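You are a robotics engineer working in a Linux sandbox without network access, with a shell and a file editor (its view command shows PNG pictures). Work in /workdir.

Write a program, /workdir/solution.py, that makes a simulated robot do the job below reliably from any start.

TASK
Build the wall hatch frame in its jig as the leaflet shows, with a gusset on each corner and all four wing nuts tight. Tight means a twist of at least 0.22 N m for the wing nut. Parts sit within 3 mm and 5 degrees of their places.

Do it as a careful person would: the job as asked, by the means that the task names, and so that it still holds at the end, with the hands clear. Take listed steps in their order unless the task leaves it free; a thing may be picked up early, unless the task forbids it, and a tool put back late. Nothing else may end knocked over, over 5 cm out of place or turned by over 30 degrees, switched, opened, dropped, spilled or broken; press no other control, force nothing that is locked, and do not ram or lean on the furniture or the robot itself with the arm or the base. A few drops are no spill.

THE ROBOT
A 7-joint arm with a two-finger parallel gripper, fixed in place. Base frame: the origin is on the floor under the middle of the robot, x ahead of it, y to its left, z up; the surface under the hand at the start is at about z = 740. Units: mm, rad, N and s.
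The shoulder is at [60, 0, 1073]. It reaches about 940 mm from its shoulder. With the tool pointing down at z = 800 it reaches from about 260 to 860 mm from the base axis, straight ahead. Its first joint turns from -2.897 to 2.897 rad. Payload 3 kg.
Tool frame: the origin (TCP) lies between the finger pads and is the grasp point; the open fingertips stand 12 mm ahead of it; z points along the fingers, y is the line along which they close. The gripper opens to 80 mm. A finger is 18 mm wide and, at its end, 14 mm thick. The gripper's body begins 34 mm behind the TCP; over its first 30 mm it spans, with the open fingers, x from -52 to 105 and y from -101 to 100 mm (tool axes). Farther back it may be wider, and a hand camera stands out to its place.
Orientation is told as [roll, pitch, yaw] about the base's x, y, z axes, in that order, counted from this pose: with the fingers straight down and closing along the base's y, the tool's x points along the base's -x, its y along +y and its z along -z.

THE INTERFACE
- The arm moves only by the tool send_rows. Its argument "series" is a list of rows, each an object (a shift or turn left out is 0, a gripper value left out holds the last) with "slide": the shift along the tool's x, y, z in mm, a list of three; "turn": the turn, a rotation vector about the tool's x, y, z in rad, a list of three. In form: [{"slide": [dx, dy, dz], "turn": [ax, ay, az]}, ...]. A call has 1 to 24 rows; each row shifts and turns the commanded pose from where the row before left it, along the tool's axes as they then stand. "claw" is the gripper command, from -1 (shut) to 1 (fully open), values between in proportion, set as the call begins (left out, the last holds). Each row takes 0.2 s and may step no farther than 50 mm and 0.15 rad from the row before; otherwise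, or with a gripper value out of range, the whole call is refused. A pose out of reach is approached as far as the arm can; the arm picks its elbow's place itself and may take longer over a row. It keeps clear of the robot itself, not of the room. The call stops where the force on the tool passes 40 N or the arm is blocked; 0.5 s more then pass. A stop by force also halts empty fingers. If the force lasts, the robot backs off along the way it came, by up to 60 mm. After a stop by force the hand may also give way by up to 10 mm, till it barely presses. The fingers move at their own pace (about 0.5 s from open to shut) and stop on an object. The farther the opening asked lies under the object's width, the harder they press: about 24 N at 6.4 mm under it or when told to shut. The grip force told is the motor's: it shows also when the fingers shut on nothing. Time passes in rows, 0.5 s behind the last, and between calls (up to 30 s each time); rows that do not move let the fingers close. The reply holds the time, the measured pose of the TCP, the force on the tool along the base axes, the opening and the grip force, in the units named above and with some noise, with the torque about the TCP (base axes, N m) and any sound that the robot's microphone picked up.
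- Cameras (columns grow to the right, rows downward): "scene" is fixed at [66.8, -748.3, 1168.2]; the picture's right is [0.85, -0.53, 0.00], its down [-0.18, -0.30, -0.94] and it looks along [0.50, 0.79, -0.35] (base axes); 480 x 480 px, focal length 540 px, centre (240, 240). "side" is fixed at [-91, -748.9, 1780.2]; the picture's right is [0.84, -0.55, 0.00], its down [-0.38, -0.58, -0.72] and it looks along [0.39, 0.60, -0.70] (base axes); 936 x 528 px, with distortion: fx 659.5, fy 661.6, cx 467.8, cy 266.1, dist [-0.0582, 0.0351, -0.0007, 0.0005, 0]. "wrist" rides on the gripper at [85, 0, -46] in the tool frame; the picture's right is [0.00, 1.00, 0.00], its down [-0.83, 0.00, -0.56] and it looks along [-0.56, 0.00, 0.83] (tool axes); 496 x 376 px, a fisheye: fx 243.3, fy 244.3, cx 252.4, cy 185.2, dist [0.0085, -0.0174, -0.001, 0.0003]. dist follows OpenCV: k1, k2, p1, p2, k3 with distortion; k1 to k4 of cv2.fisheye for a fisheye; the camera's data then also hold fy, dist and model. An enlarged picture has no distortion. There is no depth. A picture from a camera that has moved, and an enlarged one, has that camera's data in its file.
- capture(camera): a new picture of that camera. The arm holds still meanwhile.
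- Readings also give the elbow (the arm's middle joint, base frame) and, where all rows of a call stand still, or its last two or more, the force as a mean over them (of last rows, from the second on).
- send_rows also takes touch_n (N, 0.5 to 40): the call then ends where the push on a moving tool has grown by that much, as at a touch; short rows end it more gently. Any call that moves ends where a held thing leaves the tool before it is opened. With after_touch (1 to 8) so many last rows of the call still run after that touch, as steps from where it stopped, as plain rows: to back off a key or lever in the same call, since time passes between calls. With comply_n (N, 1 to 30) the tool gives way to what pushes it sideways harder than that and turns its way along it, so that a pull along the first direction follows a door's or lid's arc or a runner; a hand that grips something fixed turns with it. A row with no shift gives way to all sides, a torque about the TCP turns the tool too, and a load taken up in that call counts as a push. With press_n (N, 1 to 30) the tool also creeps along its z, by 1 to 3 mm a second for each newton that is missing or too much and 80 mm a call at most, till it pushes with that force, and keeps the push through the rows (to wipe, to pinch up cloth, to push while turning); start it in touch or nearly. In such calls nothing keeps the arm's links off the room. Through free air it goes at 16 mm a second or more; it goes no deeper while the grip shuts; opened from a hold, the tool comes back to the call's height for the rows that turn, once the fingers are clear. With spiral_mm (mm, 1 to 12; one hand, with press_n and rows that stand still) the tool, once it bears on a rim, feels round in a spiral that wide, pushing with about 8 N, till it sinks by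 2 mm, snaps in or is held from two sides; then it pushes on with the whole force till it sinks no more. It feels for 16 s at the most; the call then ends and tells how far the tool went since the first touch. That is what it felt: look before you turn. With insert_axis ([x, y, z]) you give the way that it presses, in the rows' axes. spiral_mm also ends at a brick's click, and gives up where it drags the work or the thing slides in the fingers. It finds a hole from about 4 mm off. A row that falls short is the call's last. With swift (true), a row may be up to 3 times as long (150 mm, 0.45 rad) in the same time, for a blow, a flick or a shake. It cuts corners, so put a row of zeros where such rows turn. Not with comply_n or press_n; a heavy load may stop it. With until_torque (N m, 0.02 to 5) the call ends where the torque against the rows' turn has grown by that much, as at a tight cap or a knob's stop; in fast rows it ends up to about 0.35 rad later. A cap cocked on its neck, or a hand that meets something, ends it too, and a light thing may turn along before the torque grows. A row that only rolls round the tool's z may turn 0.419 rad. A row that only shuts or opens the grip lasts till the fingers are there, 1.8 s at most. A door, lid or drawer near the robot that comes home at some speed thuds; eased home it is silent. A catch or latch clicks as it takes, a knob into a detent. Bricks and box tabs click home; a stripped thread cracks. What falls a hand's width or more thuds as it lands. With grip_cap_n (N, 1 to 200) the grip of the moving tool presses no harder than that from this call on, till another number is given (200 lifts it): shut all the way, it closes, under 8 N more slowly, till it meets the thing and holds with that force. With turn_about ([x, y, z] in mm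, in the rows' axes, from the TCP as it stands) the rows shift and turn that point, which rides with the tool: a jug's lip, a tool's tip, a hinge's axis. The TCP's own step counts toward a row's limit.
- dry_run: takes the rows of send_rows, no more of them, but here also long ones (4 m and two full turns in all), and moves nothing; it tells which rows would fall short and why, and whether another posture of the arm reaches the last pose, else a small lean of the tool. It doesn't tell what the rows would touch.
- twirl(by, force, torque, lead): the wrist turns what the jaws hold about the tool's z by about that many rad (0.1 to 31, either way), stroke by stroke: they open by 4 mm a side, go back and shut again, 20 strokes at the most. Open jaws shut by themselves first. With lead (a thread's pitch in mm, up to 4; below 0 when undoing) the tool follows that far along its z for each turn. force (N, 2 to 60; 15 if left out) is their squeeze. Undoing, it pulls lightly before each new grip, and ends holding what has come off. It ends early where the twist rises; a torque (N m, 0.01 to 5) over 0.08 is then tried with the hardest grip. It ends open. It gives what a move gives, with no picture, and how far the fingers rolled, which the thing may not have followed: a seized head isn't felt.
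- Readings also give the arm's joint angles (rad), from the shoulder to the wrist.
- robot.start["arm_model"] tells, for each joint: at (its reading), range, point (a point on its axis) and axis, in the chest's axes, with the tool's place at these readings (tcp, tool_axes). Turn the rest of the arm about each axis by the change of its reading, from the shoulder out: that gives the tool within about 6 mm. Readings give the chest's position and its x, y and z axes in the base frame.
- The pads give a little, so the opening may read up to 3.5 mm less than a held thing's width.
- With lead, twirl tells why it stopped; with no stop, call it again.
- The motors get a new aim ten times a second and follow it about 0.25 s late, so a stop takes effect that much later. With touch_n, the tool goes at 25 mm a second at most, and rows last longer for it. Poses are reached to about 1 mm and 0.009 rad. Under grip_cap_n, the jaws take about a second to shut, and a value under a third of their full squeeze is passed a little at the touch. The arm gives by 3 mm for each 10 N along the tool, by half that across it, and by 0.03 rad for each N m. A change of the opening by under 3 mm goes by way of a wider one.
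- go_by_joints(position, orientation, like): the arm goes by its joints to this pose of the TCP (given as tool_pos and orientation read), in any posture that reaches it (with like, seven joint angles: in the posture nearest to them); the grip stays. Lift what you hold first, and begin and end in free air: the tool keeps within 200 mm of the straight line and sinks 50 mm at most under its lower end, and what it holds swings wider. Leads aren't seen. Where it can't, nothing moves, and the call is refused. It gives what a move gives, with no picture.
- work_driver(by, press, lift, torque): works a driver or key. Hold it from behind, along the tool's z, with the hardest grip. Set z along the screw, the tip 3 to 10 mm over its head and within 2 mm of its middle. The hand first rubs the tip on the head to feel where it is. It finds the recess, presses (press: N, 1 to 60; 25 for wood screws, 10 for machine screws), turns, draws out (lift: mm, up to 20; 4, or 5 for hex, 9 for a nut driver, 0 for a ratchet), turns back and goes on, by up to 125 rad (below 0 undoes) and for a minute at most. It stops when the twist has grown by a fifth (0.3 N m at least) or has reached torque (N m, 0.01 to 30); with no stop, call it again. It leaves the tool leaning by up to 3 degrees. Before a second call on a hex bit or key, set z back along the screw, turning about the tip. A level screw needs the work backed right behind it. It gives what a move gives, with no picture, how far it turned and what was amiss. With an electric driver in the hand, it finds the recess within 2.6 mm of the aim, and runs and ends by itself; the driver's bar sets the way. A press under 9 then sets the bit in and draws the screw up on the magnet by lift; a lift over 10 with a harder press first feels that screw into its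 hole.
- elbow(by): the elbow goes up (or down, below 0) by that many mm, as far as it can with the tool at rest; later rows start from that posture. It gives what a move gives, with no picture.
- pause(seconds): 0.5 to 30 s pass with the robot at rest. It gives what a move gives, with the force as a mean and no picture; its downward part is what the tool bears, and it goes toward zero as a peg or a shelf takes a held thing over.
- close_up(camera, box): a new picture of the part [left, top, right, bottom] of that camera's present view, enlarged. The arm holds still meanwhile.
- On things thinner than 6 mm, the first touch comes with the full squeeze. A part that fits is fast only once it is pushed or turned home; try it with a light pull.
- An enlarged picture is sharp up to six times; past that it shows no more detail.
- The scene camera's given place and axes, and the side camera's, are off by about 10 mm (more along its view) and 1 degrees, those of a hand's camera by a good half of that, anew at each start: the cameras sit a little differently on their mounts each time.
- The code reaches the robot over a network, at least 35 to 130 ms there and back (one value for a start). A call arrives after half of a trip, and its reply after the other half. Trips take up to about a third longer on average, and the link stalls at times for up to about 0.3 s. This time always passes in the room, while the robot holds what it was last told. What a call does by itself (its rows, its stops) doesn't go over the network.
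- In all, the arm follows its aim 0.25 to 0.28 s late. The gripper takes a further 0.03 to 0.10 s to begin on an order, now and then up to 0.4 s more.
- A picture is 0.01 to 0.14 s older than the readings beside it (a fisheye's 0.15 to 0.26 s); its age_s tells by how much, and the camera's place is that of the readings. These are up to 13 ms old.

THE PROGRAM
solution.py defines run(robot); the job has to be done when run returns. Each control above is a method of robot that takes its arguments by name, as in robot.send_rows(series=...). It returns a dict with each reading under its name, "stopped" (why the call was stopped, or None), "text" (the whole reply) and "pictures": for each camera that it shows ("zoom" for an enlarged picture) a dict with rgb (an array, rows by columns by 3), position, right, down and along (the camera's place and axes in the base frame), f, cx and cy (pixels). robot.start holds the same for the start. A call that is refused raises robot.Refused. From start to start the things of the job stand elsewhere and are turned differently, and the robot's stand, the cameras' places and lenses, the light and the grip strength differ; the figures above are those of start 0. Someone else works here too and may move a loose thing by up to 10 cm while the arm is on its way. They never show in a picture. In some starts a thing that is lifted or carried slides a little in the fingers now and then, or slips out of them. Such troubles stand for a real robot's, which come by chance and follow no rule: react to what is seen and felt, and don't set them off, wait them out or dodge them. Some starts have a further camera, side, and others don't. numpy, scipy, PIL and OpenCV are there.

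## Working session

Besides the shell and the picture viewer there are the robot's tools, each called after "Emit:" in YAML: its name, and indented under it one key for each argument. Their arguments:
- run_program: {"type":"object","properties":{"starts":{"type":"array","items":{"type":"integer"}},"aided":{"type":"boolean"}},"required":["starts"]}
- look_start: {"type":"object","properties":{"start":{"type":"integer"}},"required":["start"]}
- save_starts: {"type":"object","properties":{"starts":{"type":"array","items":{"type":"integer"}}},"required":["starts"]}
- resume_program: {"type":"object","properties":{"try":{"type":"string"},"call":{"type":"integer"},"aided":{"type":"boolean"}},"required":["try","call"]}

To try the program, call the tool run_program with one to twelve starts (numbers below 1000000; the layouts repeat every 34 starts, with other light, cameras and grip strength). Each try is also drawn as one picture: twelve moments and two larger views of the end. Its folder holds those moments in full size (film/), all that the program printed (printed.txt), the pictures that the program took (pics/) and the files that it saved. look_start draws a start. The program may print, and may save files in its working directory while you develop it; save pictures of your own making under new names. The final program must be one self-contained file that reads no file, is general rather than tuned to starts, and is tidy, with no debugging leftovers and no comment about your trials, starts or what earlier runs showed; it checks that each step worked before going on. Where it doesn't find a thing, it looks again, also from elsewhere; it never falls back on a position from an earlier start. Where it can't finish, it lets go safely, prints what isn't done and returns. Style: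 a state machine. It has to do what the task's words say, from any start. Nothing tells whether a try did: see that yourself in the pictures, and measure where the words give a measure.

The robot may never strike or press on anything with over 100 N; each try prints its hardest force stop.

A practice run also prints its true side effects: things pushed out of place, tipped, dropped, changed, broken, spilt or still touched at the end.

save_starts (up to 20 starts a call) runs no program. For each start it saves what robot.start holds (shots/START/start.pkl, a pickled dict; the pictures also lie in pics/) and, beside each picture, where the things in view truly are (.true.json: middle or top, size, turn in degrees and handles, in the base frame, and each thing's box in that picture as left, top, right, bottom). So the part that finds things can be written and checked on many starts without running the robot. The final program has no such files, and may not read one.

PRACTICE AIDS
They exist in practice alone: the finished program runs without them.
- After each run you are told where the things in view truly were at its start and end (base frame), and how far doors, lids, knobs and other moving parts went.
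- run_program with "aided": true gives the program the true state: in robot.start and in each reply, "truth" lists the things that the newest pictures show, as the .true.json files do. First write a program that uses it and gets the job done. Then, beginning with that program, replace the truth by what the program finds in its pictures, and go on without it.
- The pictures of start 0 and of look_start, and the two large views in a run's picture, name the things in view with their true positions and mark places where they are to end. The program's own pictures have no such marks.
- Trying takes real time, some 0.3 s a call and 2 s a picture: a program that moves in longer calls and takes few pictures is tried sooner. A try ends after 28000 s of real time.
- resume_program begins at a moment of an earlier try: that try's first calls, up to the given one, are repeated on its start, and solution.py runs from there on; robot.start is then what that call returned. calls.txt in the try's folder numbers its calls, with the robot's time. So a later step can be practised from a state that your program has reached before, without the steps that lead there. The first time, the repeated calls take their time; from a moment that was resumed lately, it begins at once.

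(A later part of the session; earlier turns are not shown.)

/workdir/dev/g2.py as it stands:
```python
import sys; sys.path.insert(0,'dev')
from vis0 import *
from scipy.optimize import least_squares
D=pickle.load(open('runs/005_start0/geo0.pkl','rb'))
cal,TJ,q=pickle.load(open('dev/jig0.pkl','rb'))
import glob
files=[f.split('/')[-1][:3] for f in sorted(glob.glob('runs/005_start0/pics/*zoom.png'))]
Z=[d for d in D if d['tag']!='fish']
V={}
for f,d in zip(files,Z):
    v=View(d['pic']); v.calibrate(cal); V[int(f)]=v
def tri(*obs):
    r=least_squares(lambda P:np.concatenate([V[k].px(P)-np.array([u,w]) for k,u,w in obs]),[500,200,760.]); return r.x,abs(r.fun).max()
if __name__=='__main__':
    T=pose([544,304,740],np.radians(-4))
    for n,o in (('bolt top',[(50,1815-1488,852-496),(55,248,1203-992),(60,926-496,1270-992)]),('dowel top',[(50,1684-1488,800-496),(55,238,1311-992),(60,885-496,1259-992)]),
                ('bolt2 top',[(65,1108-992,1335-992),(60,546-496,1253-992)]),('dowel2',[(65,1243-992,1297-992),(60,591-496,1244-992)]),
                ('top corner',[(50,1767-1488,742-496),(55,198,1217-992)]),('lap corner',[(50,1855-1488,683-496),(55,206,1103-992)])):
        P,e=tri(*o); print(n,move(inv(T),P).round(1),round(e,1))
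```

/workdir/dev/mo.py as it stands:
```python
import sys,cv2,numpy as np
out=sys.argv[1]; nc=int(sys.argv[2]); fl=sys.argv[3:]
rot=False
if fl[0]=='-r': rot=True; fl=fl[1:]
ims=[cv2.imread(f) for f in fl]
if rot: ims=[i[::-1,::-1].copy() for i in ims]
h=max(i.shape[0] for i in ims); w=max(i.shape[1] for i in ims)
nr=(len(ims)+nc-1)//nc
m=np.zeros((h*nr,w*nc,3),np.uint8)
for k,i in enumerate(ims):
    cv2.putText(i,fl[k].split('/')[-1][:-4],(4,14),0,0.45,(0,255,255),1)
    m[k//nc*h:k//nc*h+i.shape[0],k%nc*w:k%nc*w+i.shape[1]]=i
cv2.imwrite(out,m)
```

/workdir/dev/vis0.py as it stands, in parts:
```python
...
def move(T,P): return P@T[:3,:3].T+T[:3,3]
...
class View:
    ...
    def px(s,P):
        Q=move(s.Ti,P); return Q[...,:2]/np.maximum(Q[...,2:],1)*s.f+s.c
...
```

```bash
cd /workdir; python3 - <<'E'
import pickle,json,numpy as np
from scipy.spatial.transform import Rotation as Rot
for s in range(17):
    d=pickle.load(open(f'shots/{s}/start.pkl','rb'))
    R=Rot.from_euler('xyz',d['orientation']).as_matrix()@np.diag([-1,1,-1.]); w=d['pictures']['wrist']
    print(s,d['tool_pos'],d['orientation'],d['chest position'],{k:(c['rgb'].shape[:2],c.get('model'),round(c['f'])) for k,c in d['pictures'].items()},(R.T@(np.array(w['position'])-d['tool_pos'])).round(1),(R.T@w['along']).round(3))
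print({k:v for k,v in w.items() if k!='rgb'})
D=pickle.load(open('runs/008_start0/geo1.pkl','rb'))
print({k:v for k,v in D[3]['pic'].items() if k!='rgb'},D[3]['pic']['rgb'].shape)
E
cat runs/007_start1/printed.txt | cut -c1-200 | head -70
```

```text
0 [446.6, 23.1, 1085.1] [0.0, 0.0, 0.0] [-0.0, 0.1, 1073.0] {'scene': ((480, 480), None, 540), 'wrist': ((376, 496), 'fisheye', 243), 'side': ((528, 936), 'radial', 660)} [ 84.8   0.2 -45.9] [-0.563 -0.001  0.826]
1 [119.9, 458.2, 1011.2] [0.002, 0.0, 0.0] [0.0, 0.1, 1073.1] {'scene': ((480, 480), None, 659), 'wrist': ((376, 496), 'fisheye', 243), 'side': ((528, 936), 'radial', 496)} [ 86.3   0.3 -46.9] [-0.562 -0.     0.827]
2 [390.7, 287.4, 1063.0] [0.0, 0.0, 0.0] [-0.0, -0.0, 1072.9] {'scene': ((480, 480), None, 429), 'wrist': ((376, 496), 'fisheye', 243), 'side': ((528, 936), 'radial', 585)} [ 85.2   0.4 -46.7] [-0.562  0.     0.827]
3 [-51.8, 428.5, 1040.0] [0.0, 0.0, 0.0] [-0.0, -0.1, 1072.9] {'scene': ((480, 480), None, 659), 'wrist': ((376, 496), 'fisheye', 243), 'side': ((528, 936), 'radial', 660)} [ 86.1  -0.2 -46.7] [-0.563 -0.002  0.826]
4 [157.5, 402.4, 993.3] [0.0, 0.0, 0.0] [-0.1, -0.0, 1073.0] {'scene': ((480, 480), None, 401), 'wrist': ((376, 496), 'fisheye', 243), 'side': ((528, 936), 'radial', 660)} [ 86.2   0.5 -46.9] [-0.563  0.001  0.826]
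5 [509.8, 231.3, 991.2] [0.0, 0.0, 0.0] [-0.1, -0.1, 1072.9] {'scene': ((480, 480), None, 649), 'wrist': ((376, 496), 'fisheye', 243), 'side': ((528, 936), 'radial', 603)} [ 86.    0.  -46.9] [-0.563  0.     0.826]
6 [432.2, 52.8, 1017.7] [0.0, 0.0, 0.0] [0.0, -0.1, 1073.0] {'scene': ((480, 480), None, 446), 'wrist': ((376, 496), 'fisheye', 243), 'side': ((528, 936), 'radial', 660)} [ 85.8  -0.3 -46.9] [-0.562  0.     0.827]
7 [402.6, 270.8, 1083.1] [0.0, 0.0, 0.0] [0.0, 0.0, 1073.1] {'scene': ((480, 480), None, 423), 'wrist': ((376, 496), 'fisheye', 243), 'side': ((528, 936), 'radial', 541)} [ 85.9   0.2 -47. ] [-0.562 -0.002  0.827]
8 [120.3, 359.0, 1034.7] [0.0, 0.0, 0.0] [0.0, -0.0, 1073.0] {'scene': ((480, 480), None, 495), 'wrist': ((376, 496), 'fisheye', 243), 'side': ((528, 936), 'radial', 660)} [ 86.5  -0.2 -46.4] [-0.561  0.     0.828]
9 [325.5, 455.5, 1059.9] [0.0, -0.001, 0.0] [-0.2, -0.0, 1072.9] {'scene': ((480, 480), None, 460), 'wrist': ((376, 496), 'fisheye', 243), 'side': ((528, 936), 'radial', 580)} [ 85.9  -0.7 -46.6] [-0.562 -0.     0.827]
10 [451.1, 89.0, 1069.2] [0.0, 0.0, 0.0] [-0.1, -0.0, 1073.1] {'scene': ((480, 480), None, 411), 'wrist': ((376, 496), 'fisheye', 243), 'side': ((528, 936), 'radial', 660)} [ 85.6   0.  -47. ] [-0.562  0.     0.827]
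11 [502.2, 74.9, 990.1] [0.0, 0.0, 0.0] [-0.1, 0.0, 1073.0] {'scene': ((480, 480), None, 469), 'wrist': ((376, 496), 'fisheye', 243), 'side': ((528, 936), 'radial', 660)} [ 86.5   0.  -46.6] [-0.562  0.002  0.827]
12 [419.8, 242.9, 1024.7] [0.0, 0.0, 0.0] [0.0, 0.1, 1073.2] {'scene': ((480, 480), None, 503), 'wrist': ((376, 496), 'fisheye', 243), 'side': ((528, 936), 'radial', 596)} [ 85.2  -0.1 -46.8] [-0.563 -0.001  0.827]
13 [492.3, 227.9, 986.2] [0.0, 0.0, 0.0] [0.1, 0.0, 1073.1] {'scene': ((480, 480), None, 533), 'wrist': ((376, 496), 'fisheye', 243), 'side': ((528, 936), 'radial', 545)} [ 86.4   0.4 -46.7] [-0.562  0.     0.827]
14 [493.3, -14.5, 1090.7] [0.0, 0.0, 0.0] [-0.0, -0.1, 1073.0] {'scene': ((480, 480), None, 464), 'wrist': ((376, 496), 'fisheye', 243), 'side': ((528, 936), 'radial', 426)} [ 85.3  -0.3 -46.7] [-0.563 -0.     0.826]
15 [404.5, 320.0, 1033.7] [0.0, 0.0, 0.0] [-0.1, 0.0, 1073.0] {'scene': ((480, 480), None, 487), 'wrist': ((376, 496), 'fisheye', 243), 'side': ((528, 936), 'radial', 660)} [ 86.    0.  -46.9] [-0.562  0.002  0.827]
16 [355.5, 330.1, 1068.5] [0.0, 0.0, 0.0] [0.0, 0.0, 1072.9] {'scene': ((480, 480), None, 648), 'wrist': ((376, 496), 'fisheye', 243), 'side': ((528, 936), 'radial', 660)} [ 86.4   0.1 -46.8] [-0.562 -0.001  0.827]
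{'position': array([ 269.1,  330.2, 1115.3]), 'right': array([ 1.e-04,  1.e+00, -9.e-04]), 'down': array([8.272e-01, 5.000e-04, 5.619e-01]), 'along': array([ 5.619e-01, -8.000e-04, -8.272e-01]), 'f': 243.3, 'cx': 252.4, 'cy': 185.2, 'fy': 244.3, 'dist': array([ 0.0085, -0.0174, -0.001 ,  0.0003]), 'model': 'fisheye', 'age_s': 0.255}
{'position': array([ 492.5, -151.5, 1004.3]), 'right': array([ 9.315e-01,  3.636e-01, -3.000e-04]), 'down': array([ 0.3003, -0.769 ,  0.5644]), 'along': array([ 0.205 , -0.5259, -0.8255]), 'f': 249.9, 'cx': 248.8, 'cy': 314.7, 'age_s': 0.169} (496, 496, 3)
```

```bash
mkdir -p /workdir/dev/src; cd /workdir/dev; cat > src/10_base.py <<'E'
"""Builds the wall hatch frame in its jig.  Lengths are in mm, angles in rad; poses are 4 x 4 matrices."""
import itertools

import cv2
import numpy as np
from numpy.linalg import inv, norm
from scipy.spatial.transform import Rotation

PI = np.pi
UP = np.array([0., 0., 1.])
SIGNS = (-1, 1)


# ---------------------------------------------------------------- poses

def pose(at=(0, 0, 0), turn=(0, 0, 0)):
    T = np.eye(4)
    T[:3, :3] = Rotation.from_rotvec(turn).as_matrix()
    T[:3, 3] = at
    return T


def flat(x, y, z, yaw=0.):
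    return pose((x, y, z), (0, 0, yaw))


def carry(T, points):
    return np.asarray(points, float) @ T[:3, :3].T + T[:3, 3]


def shifted(T, by):
    return pose(by) @ T


def turn_of(T):
    return Rotation.from_matrix(T[:3, :3]).as_rotvec()


def yaw_of(T):
    return np.arctan2(T[1, 0], T[0, 0])


def wrap(angle, period=2 * PI):
    return (angle + period / 2) % period - period / 2


def unit(v):
    return v / (norm(v, axis=-1, keepdims=True) + 1e-12)


FINGERS_DOWN = np.diag([-1., 1., -1., 1.])


def tool_pose(at, yaw, pitch=0., roll=0.):
    T = pose(at)
    T[:3, :3] = Rotation.from_euler('xyz', [roll, pitch, yaw]).as_matrix()
    return T @ FINGERS_DOWN


def tool_angles(T):
    """Yaw, pitch and roll of a tool pose."""
    return Rotation.from_matrix((T @ FINGERS_DOWN)[:3, :3]).as_euler('xyz')[::-1]


def gauss_newton(residual, steps, scale, prior=None):
    """One robust least-squares step from zero; residuals far beyond `scale` count little."""
    r = residual(np.zeros(len(steps)))
    J = np.stack([(residual(d) - r) / s for d, s in zip(np.diag(steps), steps)], 1)
    damping = np.diag(np.full(len(steps), 1e-4) if prior is None else prior)
    x = np.zeros(len(steps))
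    for _ in range(5):
        w = 1 / (1 + ((r + J @ x) / scale) ** 2)
        x = -np.linalg.solve(J.T @ (J * w[:, None]) + damping, J.T @ (w * r))
    return x
E
cat > t5.py <<'E'

import pickle
class Arm:
    def __init__(s,robot):
        s.robot=robot; s.read(robot.start)
    def read(s,r):
        s.reply=r; o=r['orientation']; s.pose=tool_pose(r['tool_pos'],o[2],o[1],o[0]); return r
    def path(s,A,B,n):
        out=[]
        a,b=tool_angles(A),tool_angles(B)
        for T,ang in ((A,a),(B,b)):
            az=np.arctan2(T[1,3],T[0,3]-60); ang[0]=az+0.785+wrap(ang[0]-az-0.785)
        for f in np.linspace(0,1,n+1)[1:]:
            out.append(tool_pose(A[:3,3]+(B[:3,3]-A[:3,3])*f,*(a+(b-a)*f)))
        return out,norm(b-a)
    def go(s,T,**kw):
        _,ang=s.path(s.pose,T,1)
        n=int(max(norm(T[:3,3]-s.pose[:3,3])/45,ang/.13))+1
        P=[s.pose]+s.path(s.pose,T,n)[0]+[T,T]
        rows=[{'slide':(inv(a)@b)[:3,3].tolist(),'turn':turn_of(inv(a)@b).tolist()} for a,b in zip(P,P[1:])]
        for i in range(0,len(rows),24):
            r=s.read(s.robot.send_rows(series=rows[i:i+24],**kw))
        print('go',(s.pose[:3,3]-T[:3,3]).round(1),turn_of(inv(T)@s.pose).round(3),r['joint angles'],r['stopped'])
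CLEATS=[(a*x,b*y,l,w) for a in(-1,1) for b in(-1,1) for x,y,l,w in((87,74.5,16,6),(87,106.5,16,6),(147.5,90.5,7,12))]
def find(c,res=5.):
    xs=np.arange(-300,1000,res); ys=np.arange(-700,1000,res)
    X,Y=np.meshgrid(xs,ys); P=np.stack([X,Y,np.full_like(X,757)],-1)-c['position']
    z=P@c['along']; u=(P@c['right']/np.maximum(z,1)*c['f']+c['cx']-.5).astype(np.float32); v=(P@c['down']/np.maximum(z,1)*c['f']+c['cy']-.5).astype(np.float32)
    ok=(z>10)&(u>0)&(v>0)&(u<c['rgb'].shape[1]-1)&(v<c['rgb'].shape[0]-1)
    L=np.log(c['rgb'].astype(np.float32)+10); ye=(L[...,0]+L[...,1])/2-L[...,2]
    m=cv2.remap(ye,u,v,cv2.INTER_LINEAR); m[~ok]=np.median(m[ok])
    n=44; g=np.arange(-n,n+1)*res; gx,gy=np.meshgrid(g,g); best=(-1,)
    m+=np.random.default_rng(0).normal(0,.02,m.shape).astype(np.float32)
    for yaw in np.radians(np.arange(0,180,3)):
        x=gx*np.cos(yaw)+gy*np.sin(yaw); y=-gx*np.sin(yaw)+gy*np.cos(yaw)
        t=np.where((abs(x)<160)&(abs(y)<120),-0.45,0.)
        for cx,cy,l,w in CLEATS: t[(abs(x-cx)<l+1)&(abs(y-cy)<w+1)]=0.6
        t=cv2.GaussianBlur(t.astype(np.float32),(0,0),1)
        r=cv2.matchTemplate(m,t,cv2.TM_CCOEFF_NORMED); _,s,_,p=cv2.minMaxLoc(r)
        if s>best[0]: best=(s,xs[p[0]+n],ys[p[1]+n],yaw)
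    return best
CAM=pose((85,0,-46)); CAM[:3,:3]=np.array([[0,1,0],[-.827,0,-.562],[-.562,0,.827]]).T
def look_pose(target,dist,yaw,tilt):
    T=tool_pose((0,0,0),yaw,0.597-tilt); C=T@CAM
    return shifted(T,np.array(target)-C[:3,2]*dist-C[:3,3])
def run(robot):
    a=Arm(robot); D=[]
    def shot(tag,box,cam='wrist'):
        z=robot.close_up(camera=cam,box=box)['pictures']['zoom']; D.append(dict(tag=tag,pic=z,tool=a.pose.copy())); return z
    z=shot('start',[64,0,440,376]); f=find(z); print(f,z['f'],z['cx'],z['cy'])
    J=flat(f[1],f[2],740,f[3])
    if J[:2,1]@J[:2,3]<0: J=J@flat(0,0,0,PI)
    B=[252-135,185-135,252+135,185+135]
    az=np.arctan2(J[1,3],J[0,3]-60)
    for dy,tilt,dist in ((PI,.6,300),(PI/2,.5,300),(-PI/2,.7,300),(0,.45,300)):
        a.go(look_pose(J[:3,3]+[0,0,12],dist,az+dy,tilt),claw=1); shot('cal',B)
    for x,y in ((-90,-120),(-270,-120),(-270,140),(-90,140),(110,140),(310,140),(310,-120),(110,-120)):
        p=carry(J,[x,y,0]); r=np.hypot(p[0]-60,p[1]); tilt=np.clip((r-360)/400*.7,0,.7)
        a.go(look_pose(p,400,np.arctan2(p[1],p[0]-60),tilt)); shot('survey',B)
    pickle.dump(dict(J=J,D=D),open('survey.pkl','wb'))
E
cat src/10_base.py t5.py > ../solution.py; cd ..; python3 -c "import solution"
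```

```text
(no output)
```

Emit:
run_program:
  starts: [0,1,2,3,4,5]

```text
start 0: the program ran to its end; ended at 36 s after 27 calls; force stops 0; side effects: none; picture: runs/009_start0/film.png
truly, at the start (base frame, mm): notched rail middle [544.0, 304.0, 768.0], turned -4.0 degrees; drilled end stud middle [595.0, 405.0, 759.0], turned 0.0 degrees; grooved inner stud middle [584.0, -96.0, 759.0], turned 168.0 degrees; notched rail middle [608.0, 358.0, 768.0], turned 179.0 degrees; drilled end stud middle [681.0, 512.0, 759.0], turned 48.0 degrees; grooved inner stud middle [597.0, -167.0, 759.0], turned -3.0 degrees; short blocking piece middle [428.0, -152.0, 753.0], turned -35.0 degrees; short blocking piece middle [554.0, -302.0, 753.0], turned 1.0 degrees; short blocking piece middle [725.0, -229.0, 753.0], turned 90.0 degrees; short blocking piece middle [512.0, -234.0, 753.0], turned 55.0 degrees; short blocking piece middle [652.0, -224.0, 753.0], turned -11.0 degrees; corner gusset middle [431.0, 239.0, 746.0], turned 83.0 degrees; corner gusset middle [375.0, 424.0, 746.0], turned -21.0 degrees; corner gusset middle [419.0, 90.0, 746.0], turned -98.0 degrees; corner gusset middle [384.0, -7.0, 746.0], turned -92.0 degrees; wing nut middle [513.0, 500.0, 749.0], turned 22.0 degrees
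truly, at the end (base frame, mm): notched rail middle [544.0, 304.0, 768.0], turned -4.0 degrees; drilled end stud middle [595.0, 405.0, 759.0], turned 0.0 degrees; grooved inner stud middle [584.0, -96.0, 759.0], turned 168.0 degrees; notched rail middle [608.0, 358.0, 768.0], turned 179.0 degrees; drilled end stud middle [681.0, 512.0, 759.0], turned 48.0 degrees; grooved inner stud middle [597.0, -167.0, 759.0], turned -3.0 degrees; short blocking piece middle [428.0, -152.0, 753.0], turned -35.0 degrees; short blocking piece middle [554.0, -302.0, 753.0], turned 1.0 degrees; short blocking piece middle [725.0, -229.0, 753.0], turned 90.0 degrees; short blocking piece middle [512.0, -234.0, 753.0], turned 55.0 degrees; short blocking piece middle [652.0, -224.0, 753.0], turned -11.0 degrees; corner gusset middle [431.0, 239.0, 746.0], turned 83.0 degrees; corner gusset middle [375.0, 424.0, 746.0], turned -21.0 degrees; corner gusset middle [419.0, 90.0, 746.0], turned -98.0 degrees; corner gusset middle [384.0, -7.0, 746.0], turned -92.0 degrees; wing nut middle [513.0, 500.0, 749.0], turned 22.0 degrees
(0.7743527889251709, np.float64(580.0), np.float64(90.0), np.float64(1.5707963267948966)) 171.2 248.9 240.4
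go [-0.7  0.3 -1.3] [-0.003 -0.001  0.002] [0.208, 0.323, -0.037, 1.955, 0.01, 0.867, -3.143] None
go [ 1.6 -0.2 -0.9] [ 0.002 -0.004 -0.002] [0.29, 0.101, -0.22, 2.258, -0.099, 0.777, -1.604] None
go [-1.1  0.4  2.1] [ 0.002 -0.005  0.002] [0.698, 0.154, -0.311, 2.225, -0.082, 0.796, 1.85] None
go [ 0.  -1.8 -0.9] [-0.007  0.    -0.003] [0.492, 0.005, -0.326, 2.334, 0.009, 0.949, -0.014] None
go [-0.3 -1.3 -1.2] [ 0.003 -0.     0.003] [0.609, -0.024, -0.185, 2.091, -0.007, 1.534, 0.005] None
go [-0.5  1.  -0.7] [-0.001 -0.001 -0.002] [0.747, -0.002, -0.012, 2.077, 0.002, 1.349, -0.002] None
go [1.3 0.3 4.4] [-0.    -0.    -0.003] [0.607, 0.136, -0.112, 2.068, 0.019, 0.848, -0.017] None
go [-3.6  0.9 -3.6] [-0.002  0.     0.001] [0.478, 0.07, -0.213, 2.1, 0.019, 1.004, -0.009] None
go [2.1 1.2 0. ] [0.002 0.004 0.001] [0.311, 0.066, -0.344, 2.073, 0.023, 1.08, -0.014] None
go [-2.8  0.7  0.8] [-0.003 -0.006  0.003] [0.143, 0.08, -0.475, 2.096, 0.049, 0.977, -0.033] None
go [ 2.4 -2.9  2.8] [ 0.001  0.001 -0.002] [0.049, -0.012, -0.552, 2.065, -0.007, 1.518, 0.002] None
go [ 1.   0.9 -3.4] [ 0.003 -0.003 -0.003] [0.258, -0.024, -0.304, 2.101, -0.007, 1.588, 0.005] None

start 1: the program ran to its end; ended at 39 s after 27 calls; force stops 0; side effects: none; picture: runs/009_start1/film.png
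truly, at the start (base frame, mm): notched rail middle [230.0, 570.0, 768.0], turned 42.0 degrees; drilled end stud middle [182.0, 683.0, 759.0], turned 45.0 degrees; grooved inner stud middle [741.0, 434.0, 759.0], turned 53.0 degrees; notched rail middle [192.0, 604.0, 768.0], turned 49.0 degrees; drilled end stud middle [174.0, 760.0, 759.0], turned -142.0 degrees; grooved inner stud middle [554.0, 345.0, 759.0], turned 54.0 degrees; short blocking piece middle [500.0, 116.0, 753.0], turned -117.0 degrees; short blocking piece middle [335.0, 201.0, 753.0], turned 132.0 degrees; short blocking piece middle [614.0, 260.0, 753.0], turned -147.0 degrees; short blocking piece middle [445.0, 179.0, 753.0], turned -18.0 degrees; short blocking piece middle [682.0, 224.0, 753.0], turned -160.0 degrees; corner gusset middle [254.0, 357.0, 746.0], turned 33.0 degrees; corner gusset middle [69.0, 453.0, 746.0], turned -110.0 degrees; corner gusset middle [286.0, 280.0, 746.0], turned -41.0 degrees; corner gusset middle [158.0, 401.0, 746.0], turned 145.0 degrees; wing nut middle [16.0, 575.0, 749.0], turned 37.0 degrees
truly, at the end (base frame, mm): notched rail middle [230.0, 570.0, 768.0], turned 42.0 degrees; drilled end stud middle [182.0, 683.0, 759.0], turned 45.0 degrees; grooved inner stud middle [741.0, 434.0, 759.0], turned 53.0 degrees; notched rail middle [192.0, 604.0, 768.0], turned 49.0 degrees; drilled end stud middle [174.0, 760.0, 759.0], turned -142.0 degrees; grooved inner stud middle [554.0, 345.0, 759.0], turned 54.0 degrees; short blocking piece middle [500.0, 116.0, 753.0], turned -117.0 degrees; short blocking piece middle [335.0, 201.0, 753.0], turned 132.0 degrees; short blocking piece middle [614.0, 260.0, 753.0], turned -147.0 degrees; short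 blocking piece middle [445.0, 179.0, 753.0], turned -18.0 degrees; short blocking piece middle [682.0, 224.0, 753.0], turned -160.0 degrees; corner gusset middle [254.0, 357.0, 746.0], turned 33.0 degrees; corner gusset middle [69.0, 453.0, 746.0], turned -110.0 degrees; corner gusset middle [286.0, 280.0, 746.0], turned -41.0 degrees; corner gusset middle [158.0, 401.0, 746.0], turned 145.0 degrees; wing nut middle [16.0, 575.0, 749.0], turned 37.0 degrees
(0.7434300184249878, np.float64(370.0), np.float64(445.0), np.float64(2.356194490192345)) 171.2 248.9 240.4
go [ 0.4 -0.8 -0.2] [ 0.    -0.002  0.001] [0.92, 0.363, 0.045, 1.89, -0.021, 0.894, -3.129] None
go [-0.   0.4 -0.6] [ 0.002 -0.003  0.001] [1.045, 0.134, -0.18, 2.211, -0.098, 0.789, -1.599] None
go [-1.  -0.1 -0.5] [-0.    -0.003 -0.003] [1.456, 0.195, -0.284, 2.175, -0.068, 0.803, 1.829] None
go [ 1.5 -0.3  0.5] [-0.002  0.001 -0.003] [1.194, 0.047, -0.236, 2.279, 0.016, 0.965, -0.016] None
go [-0.9 -0.2  0.1] [ 0.006 -0.004  0.001] [1.295, -0.024, -0.084, 2.087, -0.005, 1.508, 0.005] None
go [-1.1  2.4  0.2] [-0.005  0.004 -0.001] [1.417, 0.01, 0.091, 2.065, 0.005, 1.33, 0.0] None
go [ 1.  -1.8 -0.7] [ 0.002 -0.001  0.005] [1.276, 0.161, 0.005, 2.059, -0.003, 0.817, 0.003] None
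go [ 0.5  0.5 -0.5] [-0.004  0.001  0.001] [1.138, 0.089, -0.087, 2.08, 0.012, 0.977, -0.009] None
go [0.5 0.3 1.1] [ 0.005 -0.002 -0.004] [0.97, 0.066, -0.209, 2.08, 0.01, 1.04, -0.01] None
go [-0.3 -0.8  0.4] [-0.005  0.002 -0.003] [0.799, 0.096, -0.332, 2.084, 0.045, 0.958, -0.035] None
go [-0.6  1.8 -0.1] [ 0.001 -0.003  0.005] [0.705, -0.023, -0.391, 2.084, -0.007, 1.487, 0.014] None
go [-1.  -0.7 -0.6] [-0.001  0.001 -0.002] [0.899, -0.03, -0.147, 2.098, -0.002, 1.576, 0.002] None

start 2: the program ran to its end; ended at 37 s after 27 calls; force stops 0; side effects: none; picture: runs/009_start2/film.png
truly, at the start (base frame, mm): notched rail middle [311.0, 608.0, 768.0], turned 47.0 degrees; drilled end stud middle [264.0, 714.0, 759.0], turned 43.0 degrees; grooved inner stud middle [590.0, 282.0, 759.0], turned 46.0 degrees; notched rail middle [275.0, 631.0, 768.0], turned 45.0 degrees; drilled end stud middle [244.0, 778.0, 759.0], turned 51.0 degrees; grooved inner stud middle [677.0, 306.0, 759.0], turned 45.0 degrees; short blocking piece middle [694.0, 176.0, 753.0], turned -123.0 degrees; short blocking piece middle [602.0, 125.0, 753.0], turned 10.0 degrees; short blocking piece middle [706.0, 420.0, 753.0], turned 47.0 degrees; short blocking piece middle [841.0, 402.0, 753.0], turned 59.0 degrees; short blocking piece middle [692.0, 263.0, 753.0], turned -136.0 degrees; corner gusset middle [256.0, 434.0, 746.0], turned -23.0 degrees; corner gusset middle [314.0, 364.0, 746.0], turned -51.0 degrees; corner gusset middle [370.0, 316.0, 746.0], turned -36.0 degrees; corner gusset middle [463.0, 263.0, 746.0], turned 35.0 degrees; wing nut middle [164.0, 619.0, 749.0], turned -112.0 degrees
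truly, at the end (base frame, mm): notched rail middle [311.0, 608.0, 768.0], turned 47.0 degrees; drilled end stud middle [264.0, 714.0, 759.0], turned 43.0 degrees; grooved inner stud middle [590.0, 282.0, 759.0], turned 46.0 degrees; notched rail middle [275.0, 631.0, 768.0], turned 45.0 degrees; drilled end stud middle [244.0, 778.0, 759.0], turned 51.0 degrees; grooved inner stud middle [677.0, 306.0, 759.0], turned 45.0 degrees; short blocking piece middle [694.0, 176.0, 753.0], turned -123.0 degrees; short blocking piece middle [602.0, 125.0, 753.0], turned 10.0 degrees; short blocking piece middle [706.0, 420.0, 753.0], turned 47.0 degrees; short blocking piece middle [841.0, 402.0, 753.0], turned 59.0 degrees; short blocking piece middle [692.0, 263.0, 753.0], turned -136.0 degrees; corner gusset middle [256.0, 434.0, 746.0], turned -23.0 degrees; corner gusset middle [314.0, 364.0, 746.0], turned -51.0 degrees; corner gusset middle [370.0, 316.0, 746.0], turned -36.0 degrees; corner gusset middle [463.0, 263.0, 746.0], turned 35.0 degrees; wing nut middle [164.0, 619.0, 749.0], turned -112.0 degrees
(0.7035199999809265, np.float64(480.0), np.float64(470.0), np.float64(2.356194490192345)) 171.2 248.9 240.4
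go [-1.2 -0.7  1.7] [-0.002 -0.002  0.001] [0.654, 0.639, 0.243, 1.461, -0.166, 1.066, -3.049] None
go [ 2.2  0.8 -0.7] [ 0.002 -0.004  0.001] [0.805, 0.374, -0.049, 1.859, -0.094, 0.902, -1.593] None
go [-1.3  0.  -0.9] [-0.002 -0.005 -0.   ] [1.464, 0.463, -0.48, 1.833, 0.127, 0.915, 1.676] None
go [ 0.7 -0.2 -0.1] [-0.005 -0.002  0.001] [1.075, 0.291, -0.251, 1.951, 0.086, 1.054, -0.061] None
go [ 1.  -0.3 -1.6] [0.003 0.002 0.001] [1.168, -0.003, -0.141, 2.079, -0.003, 1.377, 0.0] None
go [-1.6  1.4  4.5] [-0.005  0.002 -0.001] [1.295, 0.019, 0.033, 2.066, 0.005, 1.246, -0.002] None
go [ 1.9 -1.4  0.6] [ 0.004 -0.    -0.006] [1.267, 0.339, -0.117, 1.803, 0.044, 0.899, -0.037] None
go [-0.2 -0.6 -3.4] [-0.002 -0.002  0.003] [1.136, 0.206, -0.199, 2.011, 0.058, 0.826, -0.038] None
go [-1.8  0.9  1.3] [0.    0.001 0.002] [0.981, 0.187, -0.3, 2.028, 0.073, 0.834, -0.045] None
go [-1.1  0.7 -1.5] [-0.002  0.005  0.002] [0.853, 0.339, -0.449, 1.847, 0.188, 0.897, -0.119] None
go [-0.3 -0.8  1.1] [-0.003 -0.008 -0.002] [0.813, 0.007, -0.525, 2.084, 0.005, 1.258, -0.009] None
go [ 1.6 -0.7 -0.6] [ 0.004  0.004 -0.002] [0.962, -0.003, -0.323, 2.072, -0.007, 1.403, -0.002] None

start 3: the program ran to its end; ended at 37 s after 27 calls; force stops 0; side effects: none; picture: runs/009_start3/film.png
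truly, at the start (base frame, mm): notched rail middle [264.0, 528.0, 768.0], turned 38.0 degrees; drilled end stud middle [228.0, 643.0, 759.0], turned 46.0 degrees; grooved inner stud middle [610.0, 416.0, 759.0], turned -47.0 degrees; notched rail middle [199.0, 548.0, 768.0], turned 42.0 degrees; drilled end stud middle [217.0, 736.0, 759.0], turned 54.0 degrees; grooved inner stud middle [606.0, 235.0, 759.0], turned 45.0 degrees; short blocking piece middle [478.0, 90.0, 753.0], turned 51.0 degrees; short blocking piece middle [558.0, 88.0, 753.0], turned 36.0 degrees; short blocking piece middle [530.0, 258.0, 753.0], turned -158.0 degrees; short blocking piece middle [733.0, 199.0, 753.0], turned -144.0 degrees; short blocking piece middle [753.0, 375.0, 753.0], turned 154.0 degrees; corner gusset middle [133.0, 395.0, 746.0], turned -39.0 degrees; corner gusset middle [205.0, 353.0, 746.0], turned 95.0 degrees; corner gusset middle [290.0, 248.0, 746.0], turned 14.0 degrees; corner gusset middle [426.0, 182.0, 746.0], turned -11.0 degrees; wing nut middle [136.0, 628.0, 749.0], turned 117.0 degrees
truly, at the end (base frame, mm): notched rail middle [264.0, 528.0, 768.0], turned 38.0 degrees; drilled end stud middle [228.0, 643.0, 759.0], turned 46.0 degrees; grooved inner stud middle [610.0, 416.0, 759.0], turned -47.0 degrees; notched rail middle [199.0, 548.0, 768.0], turned 42.0 degrees; drilled end stud middle [217.0, 736.0, 759.0], turned 54.0 degrees; grooved inner stud middle [606.0, 235.0, 759.0], turned 45.0 degrees; short blocking piece middle [478.0, 90.0, 753.0], turned 51.0 degrees; short blocking piece middle [558.0, 88.0, 753.0], turned 36.0 degrees; short blocking piece middle [530.0, 258.0, 753.0], turned -158.0 degrees; short blocking piece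 middle [733.0, 199.0, 753.0], turned -144.0 degrees; short blocking piece middle [753.0, 375.0, 753.0], turned 154.0 degrees; corner gusset middle [133.0, 395.0, 746.0], turned -39.0 degrees; corner gusset middle [205.0, 353.0, 746.0], turned 95.0 degrees; corner gusset middle [290.0, 248.0, 746.0], turned 14.0 degrees; corner gusset middle [426.0, 182.0, 746.0], turned -11.0 degrees; wing nut middle [136.0, 628.0, 749.0], turned 117.0 degrees
(0.6489741206169128, np.float64(390.0), np.float64(410.0), np.float64(2.356194490192345)) 171.2 248.9 240.4
go [ 0.4  0.5 -0.5] [-0.002 -0.002  0.004] [0.899, 0.323, -0.005, 1.953, 0.0, 0.873, -3.136] None
go [-1.5  0.3 -1. ] [ 0.003 -0.003 -0.   ] [0.955, 0.089, -0.161, 2.272, -0.113, 0.771, -1.588] None
go [-0.2 -1.7 -0.3] [ 0.007 -0.002 -0.003] [1.339, 0.15, -0.23, 2.232, -0.094, 0.794, 1.854] None
go [1.4 0.3 0.1] [ 0.001 -0.005  0.003] [1.122, 0.0, -0.23, 2.337, -0.002, 0.944, 0.002] None
go [ 1.3 -2.5  0.6] [ 0.001 -0.001 -0.003] [1.218, -0.031, -0.087, 2.096, -0.005, 1.552, -0.003] None
go [-0.9 -0.8  0.7] [ 0.003 -0.003 -0.004] [1.36, -0.012, 0.108, 2.082, 0.0, 1.388, -0.002] None
go [-0.4  0.1 -0.8] [-0.001  0.004  0.009] [1.223, 0.126, 0.021, 2.079, -0.003, 0.874, 0.012] None
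go [-0.1  0.2 -1.8] [ 0.    -0.002 -0.001] [1.08, 0.072, -0.079, 2.087, 0.007, 1.019, -0.007] None
go [ 0.2 -0.1  1.1] [-0.002 -0.002  0.   ] [0.908, 0.059, -0.206, 2.082, 0.016, 1.063, -0.01] None
go [4.1 2.2 1.1] [ 0.004  0.008 -0.002] [0.74, 0.117, -0.326, 2.059, 0.042, 0.963, -0.03] None
go [-2.2  0.6 -0.9] [-0.004 -0.004 -0.002] [0.63, -0.028, -0.403, 2.093, -0.003, 1.463, 0.007] None
go [ 0.2 -0.2  0.2] [-0.     0.003  0.001] [0.819, -0.026, -0.164, 2.093, -0.003, 1.592, 0.003] None

start 4: the program ran to its end; ended at 38 s after 27 calls; force stops 0; side effects: none; picture: runs/009_start4/film.png
truly, at the start (base frame, mm): notched rail middle [425.0, 543.0, 768.0], turned 47.0 degrees; drilled end stud middle [354.0, 653.0, 759.0], turned 45.0 degrees; grooved inner stud middle [662.0, 242.0, 759.0], turned 44.0 degrees; notched rail middle [377.0, 589.0, 768.0], turned 52.0 degrees; drilled end stud middle [332.0, 701.0, 759.0], turned 52.0 degrees; grooved inner stud middle [858.0, 303.0, 759.0], turned 63.0 degrees; short blocking piece middle [533.0, 195.0, 753.0], turned -124.0 degrees; short blocking piece middle [724.0, 201.0, 753.0], turned 54.0 degrees; short blocking piece middle [666.0, 112.0, 753.0], turned -169.0 degrees; short blocking piece middle [794.0, 141.0, 753.0], turned 68.0 degrees; short blocking piece middle [899.0, 195.0, 753.0], turned 29.0 degrees; corner gusset middle [402.0, 348.0, 746.0], turned -32.0 degrees; corner gusset middle [303.0, 368.0, 746.0], turned -170.0 degrees; corner gusset middle [466.0, 273.0, 746.0], turned -117.0 degrees; corner gusset middle [741.0, 70.0, 746.0], turned 145.0 degrees; wing nut middle [190.0, 521.0, 749.0], turned 175.0 degrees
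truly, at the end (base frame, mm): notched rail middle [425.0, 543.0, 768.0], turned 47.0 degrees; drilled end stud middle [354.0, 653.0, 759.0], turned 45.0 degrees; grooved inner stud middle [662.0, 242.0, 759.0], turned 44.0 degrees; notched rail middle [377.0, 589.0, 768.0], turned 52.0 degrees; drilled end stud middle [332.0, 701.0, 759.0], turned 52.0 degrees; grooved inner stud middle [858.0, 303.0, 759.0], turned 63.0 degrees; short blocking piece middle [533.0, 195.0, 753.0], turned -124.0 degrees; short blocking piece middle [724.0, 201.0, 753.0], turned 54.0 degrees; short blocking piece middle [666.0, 112.0, 753.0], turned -169.0 degrees; short blocking piece middle [794.0, 141.0, 753.0], turned 68.0 degrees; short blocking piece middle [899.0, 195.0, 753.0], turned 29.0 degrees; corner gusset middle [402.0, 348.0, 746.0], turned -32.0 degrees; corner gusset middle [303.0, 368.0, 746.0], turned -170.0 degrees; corner gusset middle [466.0, 273.0, 746.0], turned -117.0 degrees; corner gusset middle [741.0, 70.0, 746.0], turned 145.0 degrees; wing nut middle [190.0, 521.0, 749.0], turned 175.0 degrees
(0.7185387015342712, np.float64(555.0), np.float64(405.0), np.float64(2.356194490192345)) 171.2 248.9 240.4
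go [ 0.3 -0.2  0.6] [ 0.002 -0.002  0.003] [0.745, 0.665, -0.08, 1.4, 0.058, 1.084, -3.17] None
go [-0.4  0.5 -0.7] [ 0.002  0.001 -0.003] [1.0, 0.428, -0.435, 1.829, 0.099, 0.913, -1.719] None
go [ 0.6 -0.3  0.4] [-0.     0.    -0.002] [1.639, 0.651, -0.902, 1.77, 0.475, 1.002, 1.457] None
go [-0.9  1.2  0.7] [-0.001  0.001  0.004] [1.319, 0.389, -0.689, 1.906, 0.269, 1.098, -0.176] None
go [ 0.3 -1.  -1. ] [-0.002  0.001  0.   ] [1.471, -0.01, -0.635, 2.08, -0.005, 1.391, 0.002] None
go [0.4 0.9 0.2] [ 0.004 -0.001 -0.   ] [1.597, 0.007, -0.431, 2.073, -0.002, 1.316, 0.0] None
go [-0.2 -0.4 -0.7] [-0.005  0.003  0.001] [1.555, 0.312, -0.552, 1.902, 0.216, 0.883, -0.141] None
go [-0.1 -1.2  1.6] [-0.001 -0.005 -0.007] [1.428, 0.23, -0.637, 2.016, 0.187, 0.84, -0.133] None
go [-0.7 -0.2 -0.5] [0.004 0.002 0.006] [1.265, 0.328, -0.752, 1.932, 0.286, 0.881, -0.18] None
go [-0.7  0.3  0.2] [-0.002 -0.003 -0.003] [0.958, 0.564, -0.754, 1.634, 0.452, 1.011, -0.265] None
go [0.3 1.5 0. ] [0.005 0.    0.   ] [1.154, 0.082, -1.009, 2.077, 0.07, 1.134, -0.049] None
go [-0.1 -0.3  1.7] [-0.004 -0.001  0.006] [1.279, -0.005, -0.819, 2.077, 0.0, 1.34, 0.005] None

start 5: the program ran to its end; ended at 37 s after 27 calls; force stops 0; side effects: none; picture: runs/009_start5/film.png
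truly, at the start (base frame, mm): notched rail middle [274.0, 622.0, 768.0], turned 47.0 degrees; drilled end stud middle [205.0, 707.0, 759.0], turned 45.0 degrees; grooved inner stud middle [513.0, 288.0, 759.0], turned 51.0 degrees; notched rail middle [247.0, 668.0, 768.0], turned 41.0 degrees; drilled end stud middle [176.0, 822.0, 759.0], turned 179.0 degrees; grooved inner stud middle [590.0, 281.0, 759.0], turned 38.0 degrees; short blocking piece middle [508.0, 140.0, 753.0], turned 71.0 degrees; short blocking piece middle [690.0, 284.0, 753.0], turned 39.0 degrees; short blocking piece middle [638.0, 419.0, 753.0], turned 131.0 degrees; short blocking piece middle [588.0, 119.0, 753.0], turned 58.0 degrees; short blocking piece middle [864.0, 337.0, 753.0], turned 149.0 degrees; corner gusset middle [212.0, 428.0, 746.0], turned -31.0 degrees; corner gusset middle [96.0, 508.0, 746.0], turned -126.0 degrees; corner gusset middle [291.0, 377.0, 746.0], turned 98.0 degrees; corner gusset middle [379.0, 299.0, 746.0], turned -28.0 degrees; wing nut middle [52.0, 662.0, 749.0], turned -20.0 degrees
truly, at the end (base frame, mm): notched rail middle [274.0, 622.0, 768.0], turned 47.0 degrees; drilled end stud middle [205.0, 707.0, 759.0], turned 45.0 degrees; grooved inner stud middle [513.0, 288.0, 759.0], turned 51.0 degrees; notched rail middle [247.0, 668.0, 768.0], turned 41.0 degrees; drilled end stud middle [176.0, 822.0, 759.0], turned 179.0 degrees; grooved inner stud middle [590.0, 281.0, 759.0], turned 38.0 degrees; short blocking piece middle [508.0, 140.0, 753.0], turned 71.0 degrees; short blocking piece middle [690.0, 284.0, 753.0], turned 39.0 degrees; short blocking piece middle [638.0, 419.0, 753.0], turned 131.0 degrees; short blocking piece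 middle [588.0, 119.0, 753.0], turned 58.0 degrees; short blocking piece middle [864.0, 337.0, 753.0], turned 149.0 degrees; corner gusset middle [212.0, 428.0, 746.0], turned -31.0 degrees; corner gusset middle [96.0, 508.0, 746.0], turned -126.0 degrees; corner gusset middle [291.0, 377.0, 746.0], turned 98.0 degrees; corner gusset middle [379.0, 299.0, 746.0], turned -28.0 degrees; wing nut middle [52.0, 662.0, 749.0], turned -20.0 degrees
(0.5925164818763733, np.float64(415.0), np.float64(480.0), np.float64(2.356194490192345)) 171.2 248.9 240.4
go [ 0.3 -1.2 -1.8] [-0.    -0.002 -0.004] [0.506, 0.583, 0.513, 1.632, -0.323, 1.018, -2.957] None
go [-1.1  2.3  0.5] [ 0.001 -0.001  0.006] [0.586, 0.29, 0.281, 1.997, -0.229, 0.871, -1.496] None
go [ 0.6 -1.2  0.5] [-0.     0.003 -0.002] [1.159, 0.326, -0.035, 1.969, -0.113, 0.869, 1.836] None
go [-0.7  0.6 -1.4] [ 0.002  0.001 -0.   ] [0.824, 0.195, 0.117, 2.082, -0.028, 1.014, 0.023] None
go [-1.9 -1.2  1.2] [-0.    -0.005  0.001] [0.911, -0.021, 0.237, 2.086, 0.005, 1.419, -0.002] None
go [3.5 0.7 0.2] [-0.     0.005  0.   ] [1.042, 0.026, 0.391, 2.068, -0.01, 1.246, 0.003] None
go [ 1.   0.2 -1.9] [ 0.002  0.002 -0.002] [1.03, 0.309, 0.229, 1.861, -0.093, 0.88, 0.054] None
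go [-0.6 -0.5  1. ] [-0.004 -0.007 -0.001] [0.88, 0.133, 0.148, 2.086, -0.023, 0.829, 0.014] None
go [-0.5 -0.4 -1.6] [0.    0.005 0.006] [0.728, 0.117, 0.028, 2.082, -0.003, 0.897, 0.007] None
go [-0.4  1.8 -0.6] [ 0.001  0.002 -0.003] [0.579, 0.159, -0.087, 2.063, 0.017, 0.819, -0.01] None
go [ 3.1 -0.2  1. ] [ 0.003 -0.005 -0.002] [0.494, -0.003, -0.15, 2.068, -0.003, 1.389, -0.003] None
go [-1.1  0.9  1.3] [-0.001  0.002  0.003] [0.679, -0.019, 0.063, 2.079, 0.003, 1.487, 0.003] None
```

```bash
ls /workdir/runs
```

```text
002_start1
003_start0
004_start0
005_start0
006_start0
007_start1
008_start0
009_start0
009_start1
009_start2
009_start3
009_start4
009_start5
```

```bash
cd /workdir; python3 dev/mo.py dev/m.png 4 $(ls runs/009_start3/pics/*zoom.png | tail -12); python3 -c "
import cv2; im=cv2.imread('dev/m.png'); print(im.shape)"
```

```text
(1488, 1984, 3)
```

View /workdir/dev/m.png

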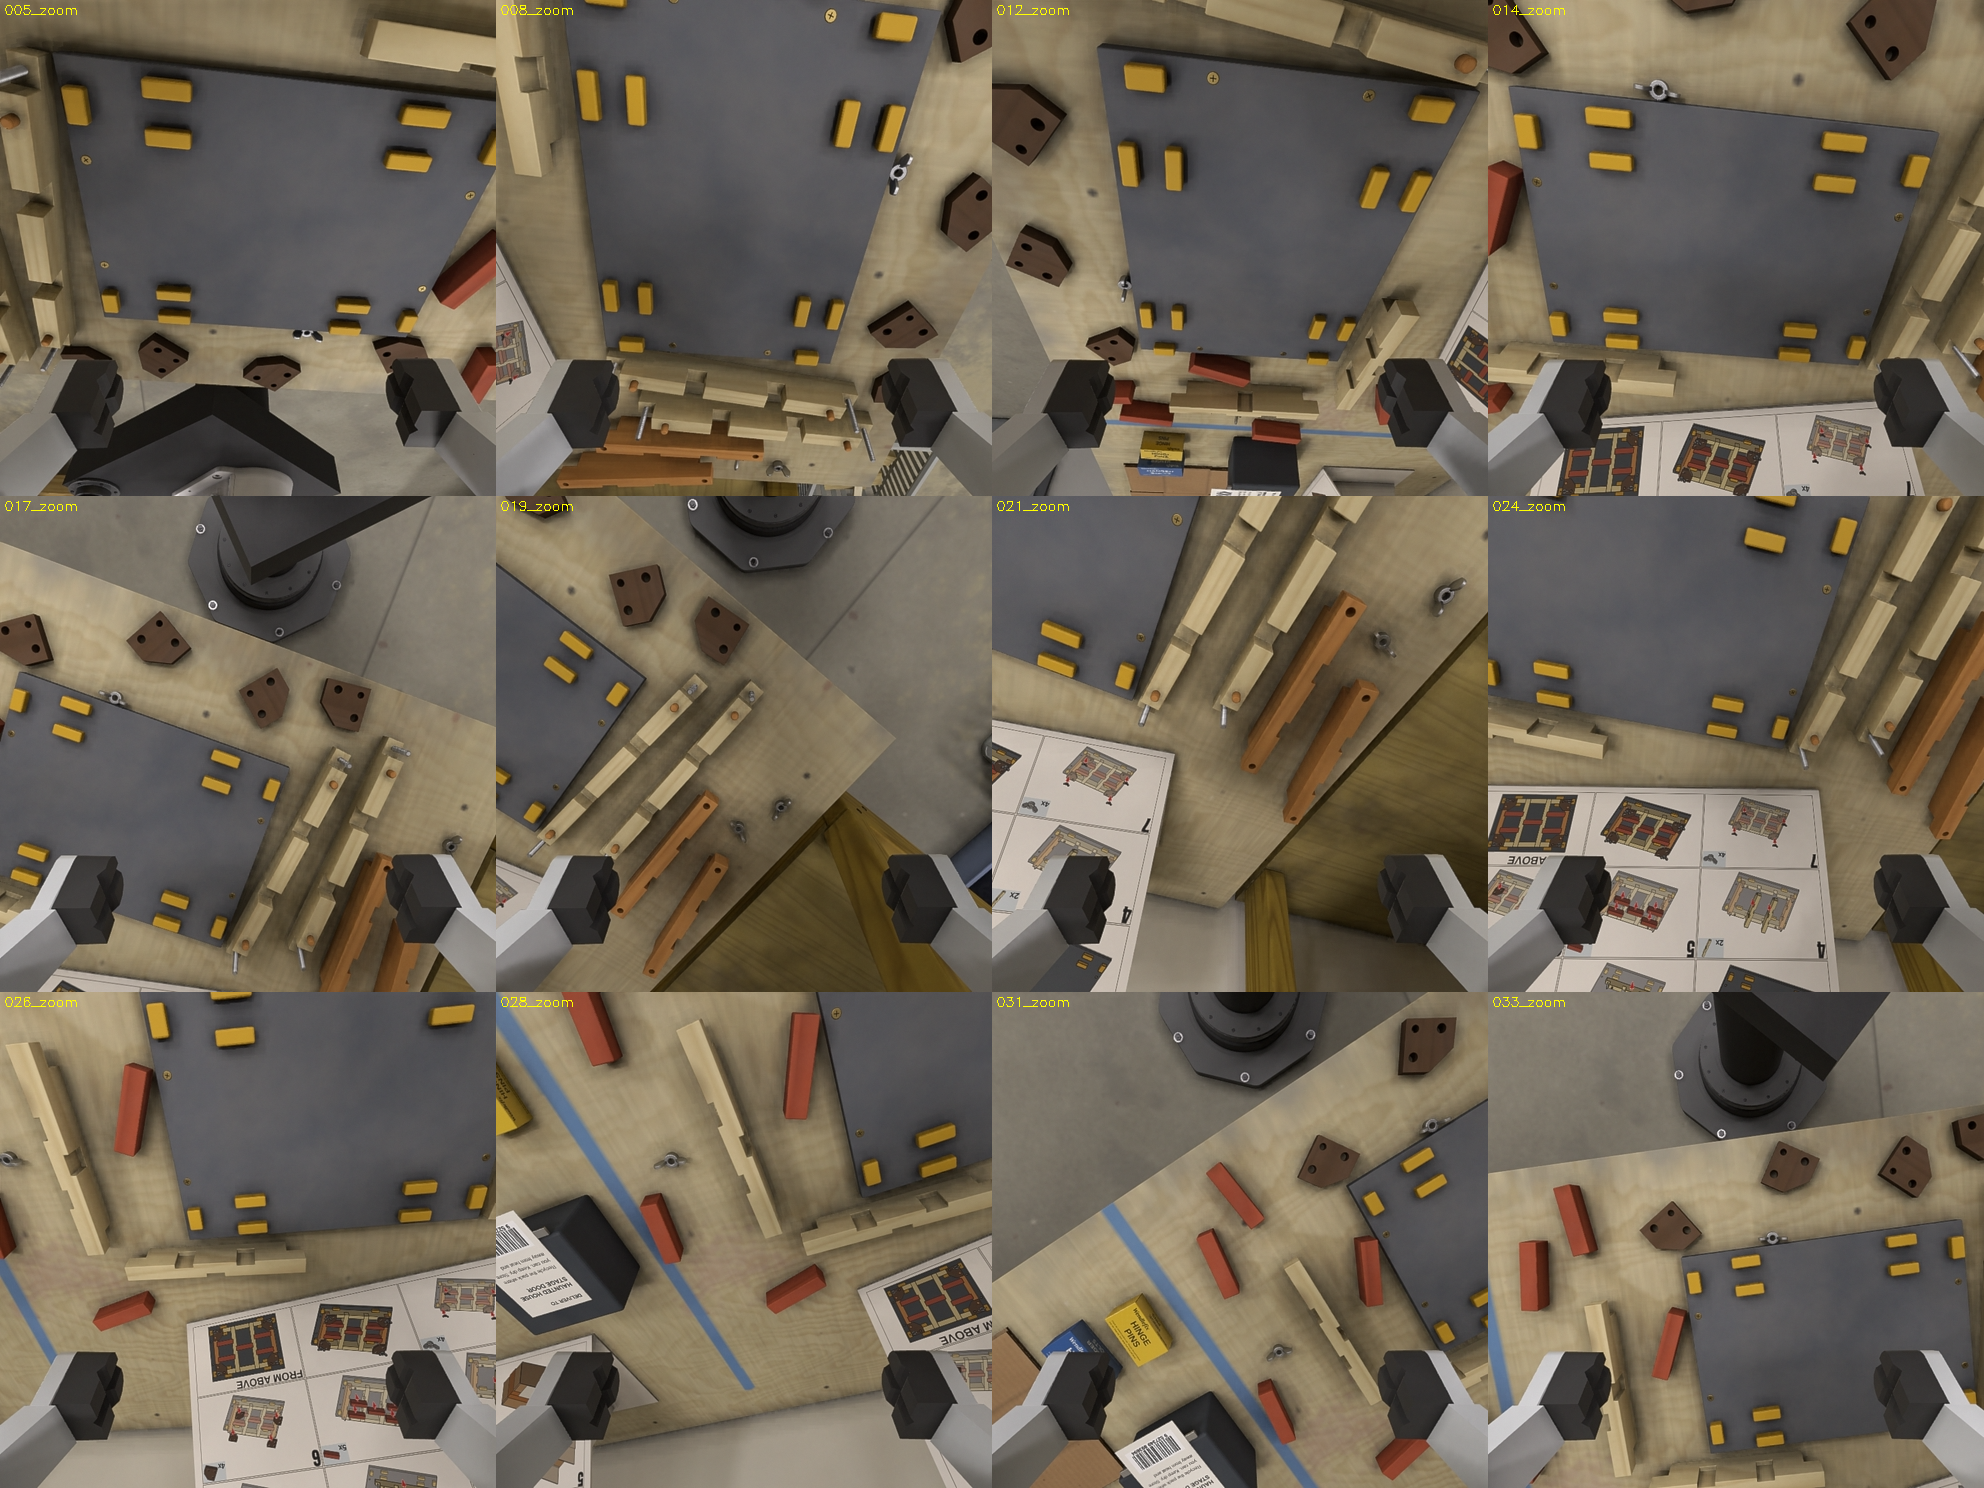

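```bash
cd /workdir; python3 - <<'E'
import sys; sys.path.insert(0,'dev')
from g2 import *
out=[]
for k,v in V.items():
    for P in ([513,500,748.],):
        u=v.px(np.array(P)); d=np.linalg.norm(v.eye-P); 
        if (u>20).all() and (u<476).all() and move(v.Ti,np.array(P))[2]>0: print(k,u.round(),round(d),round(v.f),round(v.f/d,2),((v.eye-P)/d).round(2))
print([(f,d['tag']) for f,d in zip(files,Z)])
E
```

```text
60 [272. 367.] 440 372 0.85 [ 0.07 -0.85  0.52]
70 [443.  68.] 287 535 1.86 [-0.04 -0.33  0.94]
80 [446. 269.] 332 535 1.61 [-0.03 -0.78  0.63]
[('004', 'jig'), ('010', 'jig'), ('016', 'jig'), ('022', 'jig'), ('028', 'jig'), ('034', 'jig'), ('040', 'jig'), ('050', 'rail'), ('055', 'rail'), ('060', 'rail'), ('065', 'rail'), ('070', 'end'), ('075', 'end'), ('080', 'end'), ('085', 'nut'), ('090', 'nut'), ('095', 'nut'), ('100', 'nut'), ('105', 'gus'), ('110', 'gus'), ('114', 'cleat'), ('119', 'cleat'), ('124', 'cleat'), ('130', 'inner'), ('136', 'inner'), ('142', 'inner'), ('146', 'block'), ('151', 'block'), ('153', 'finger')]
```

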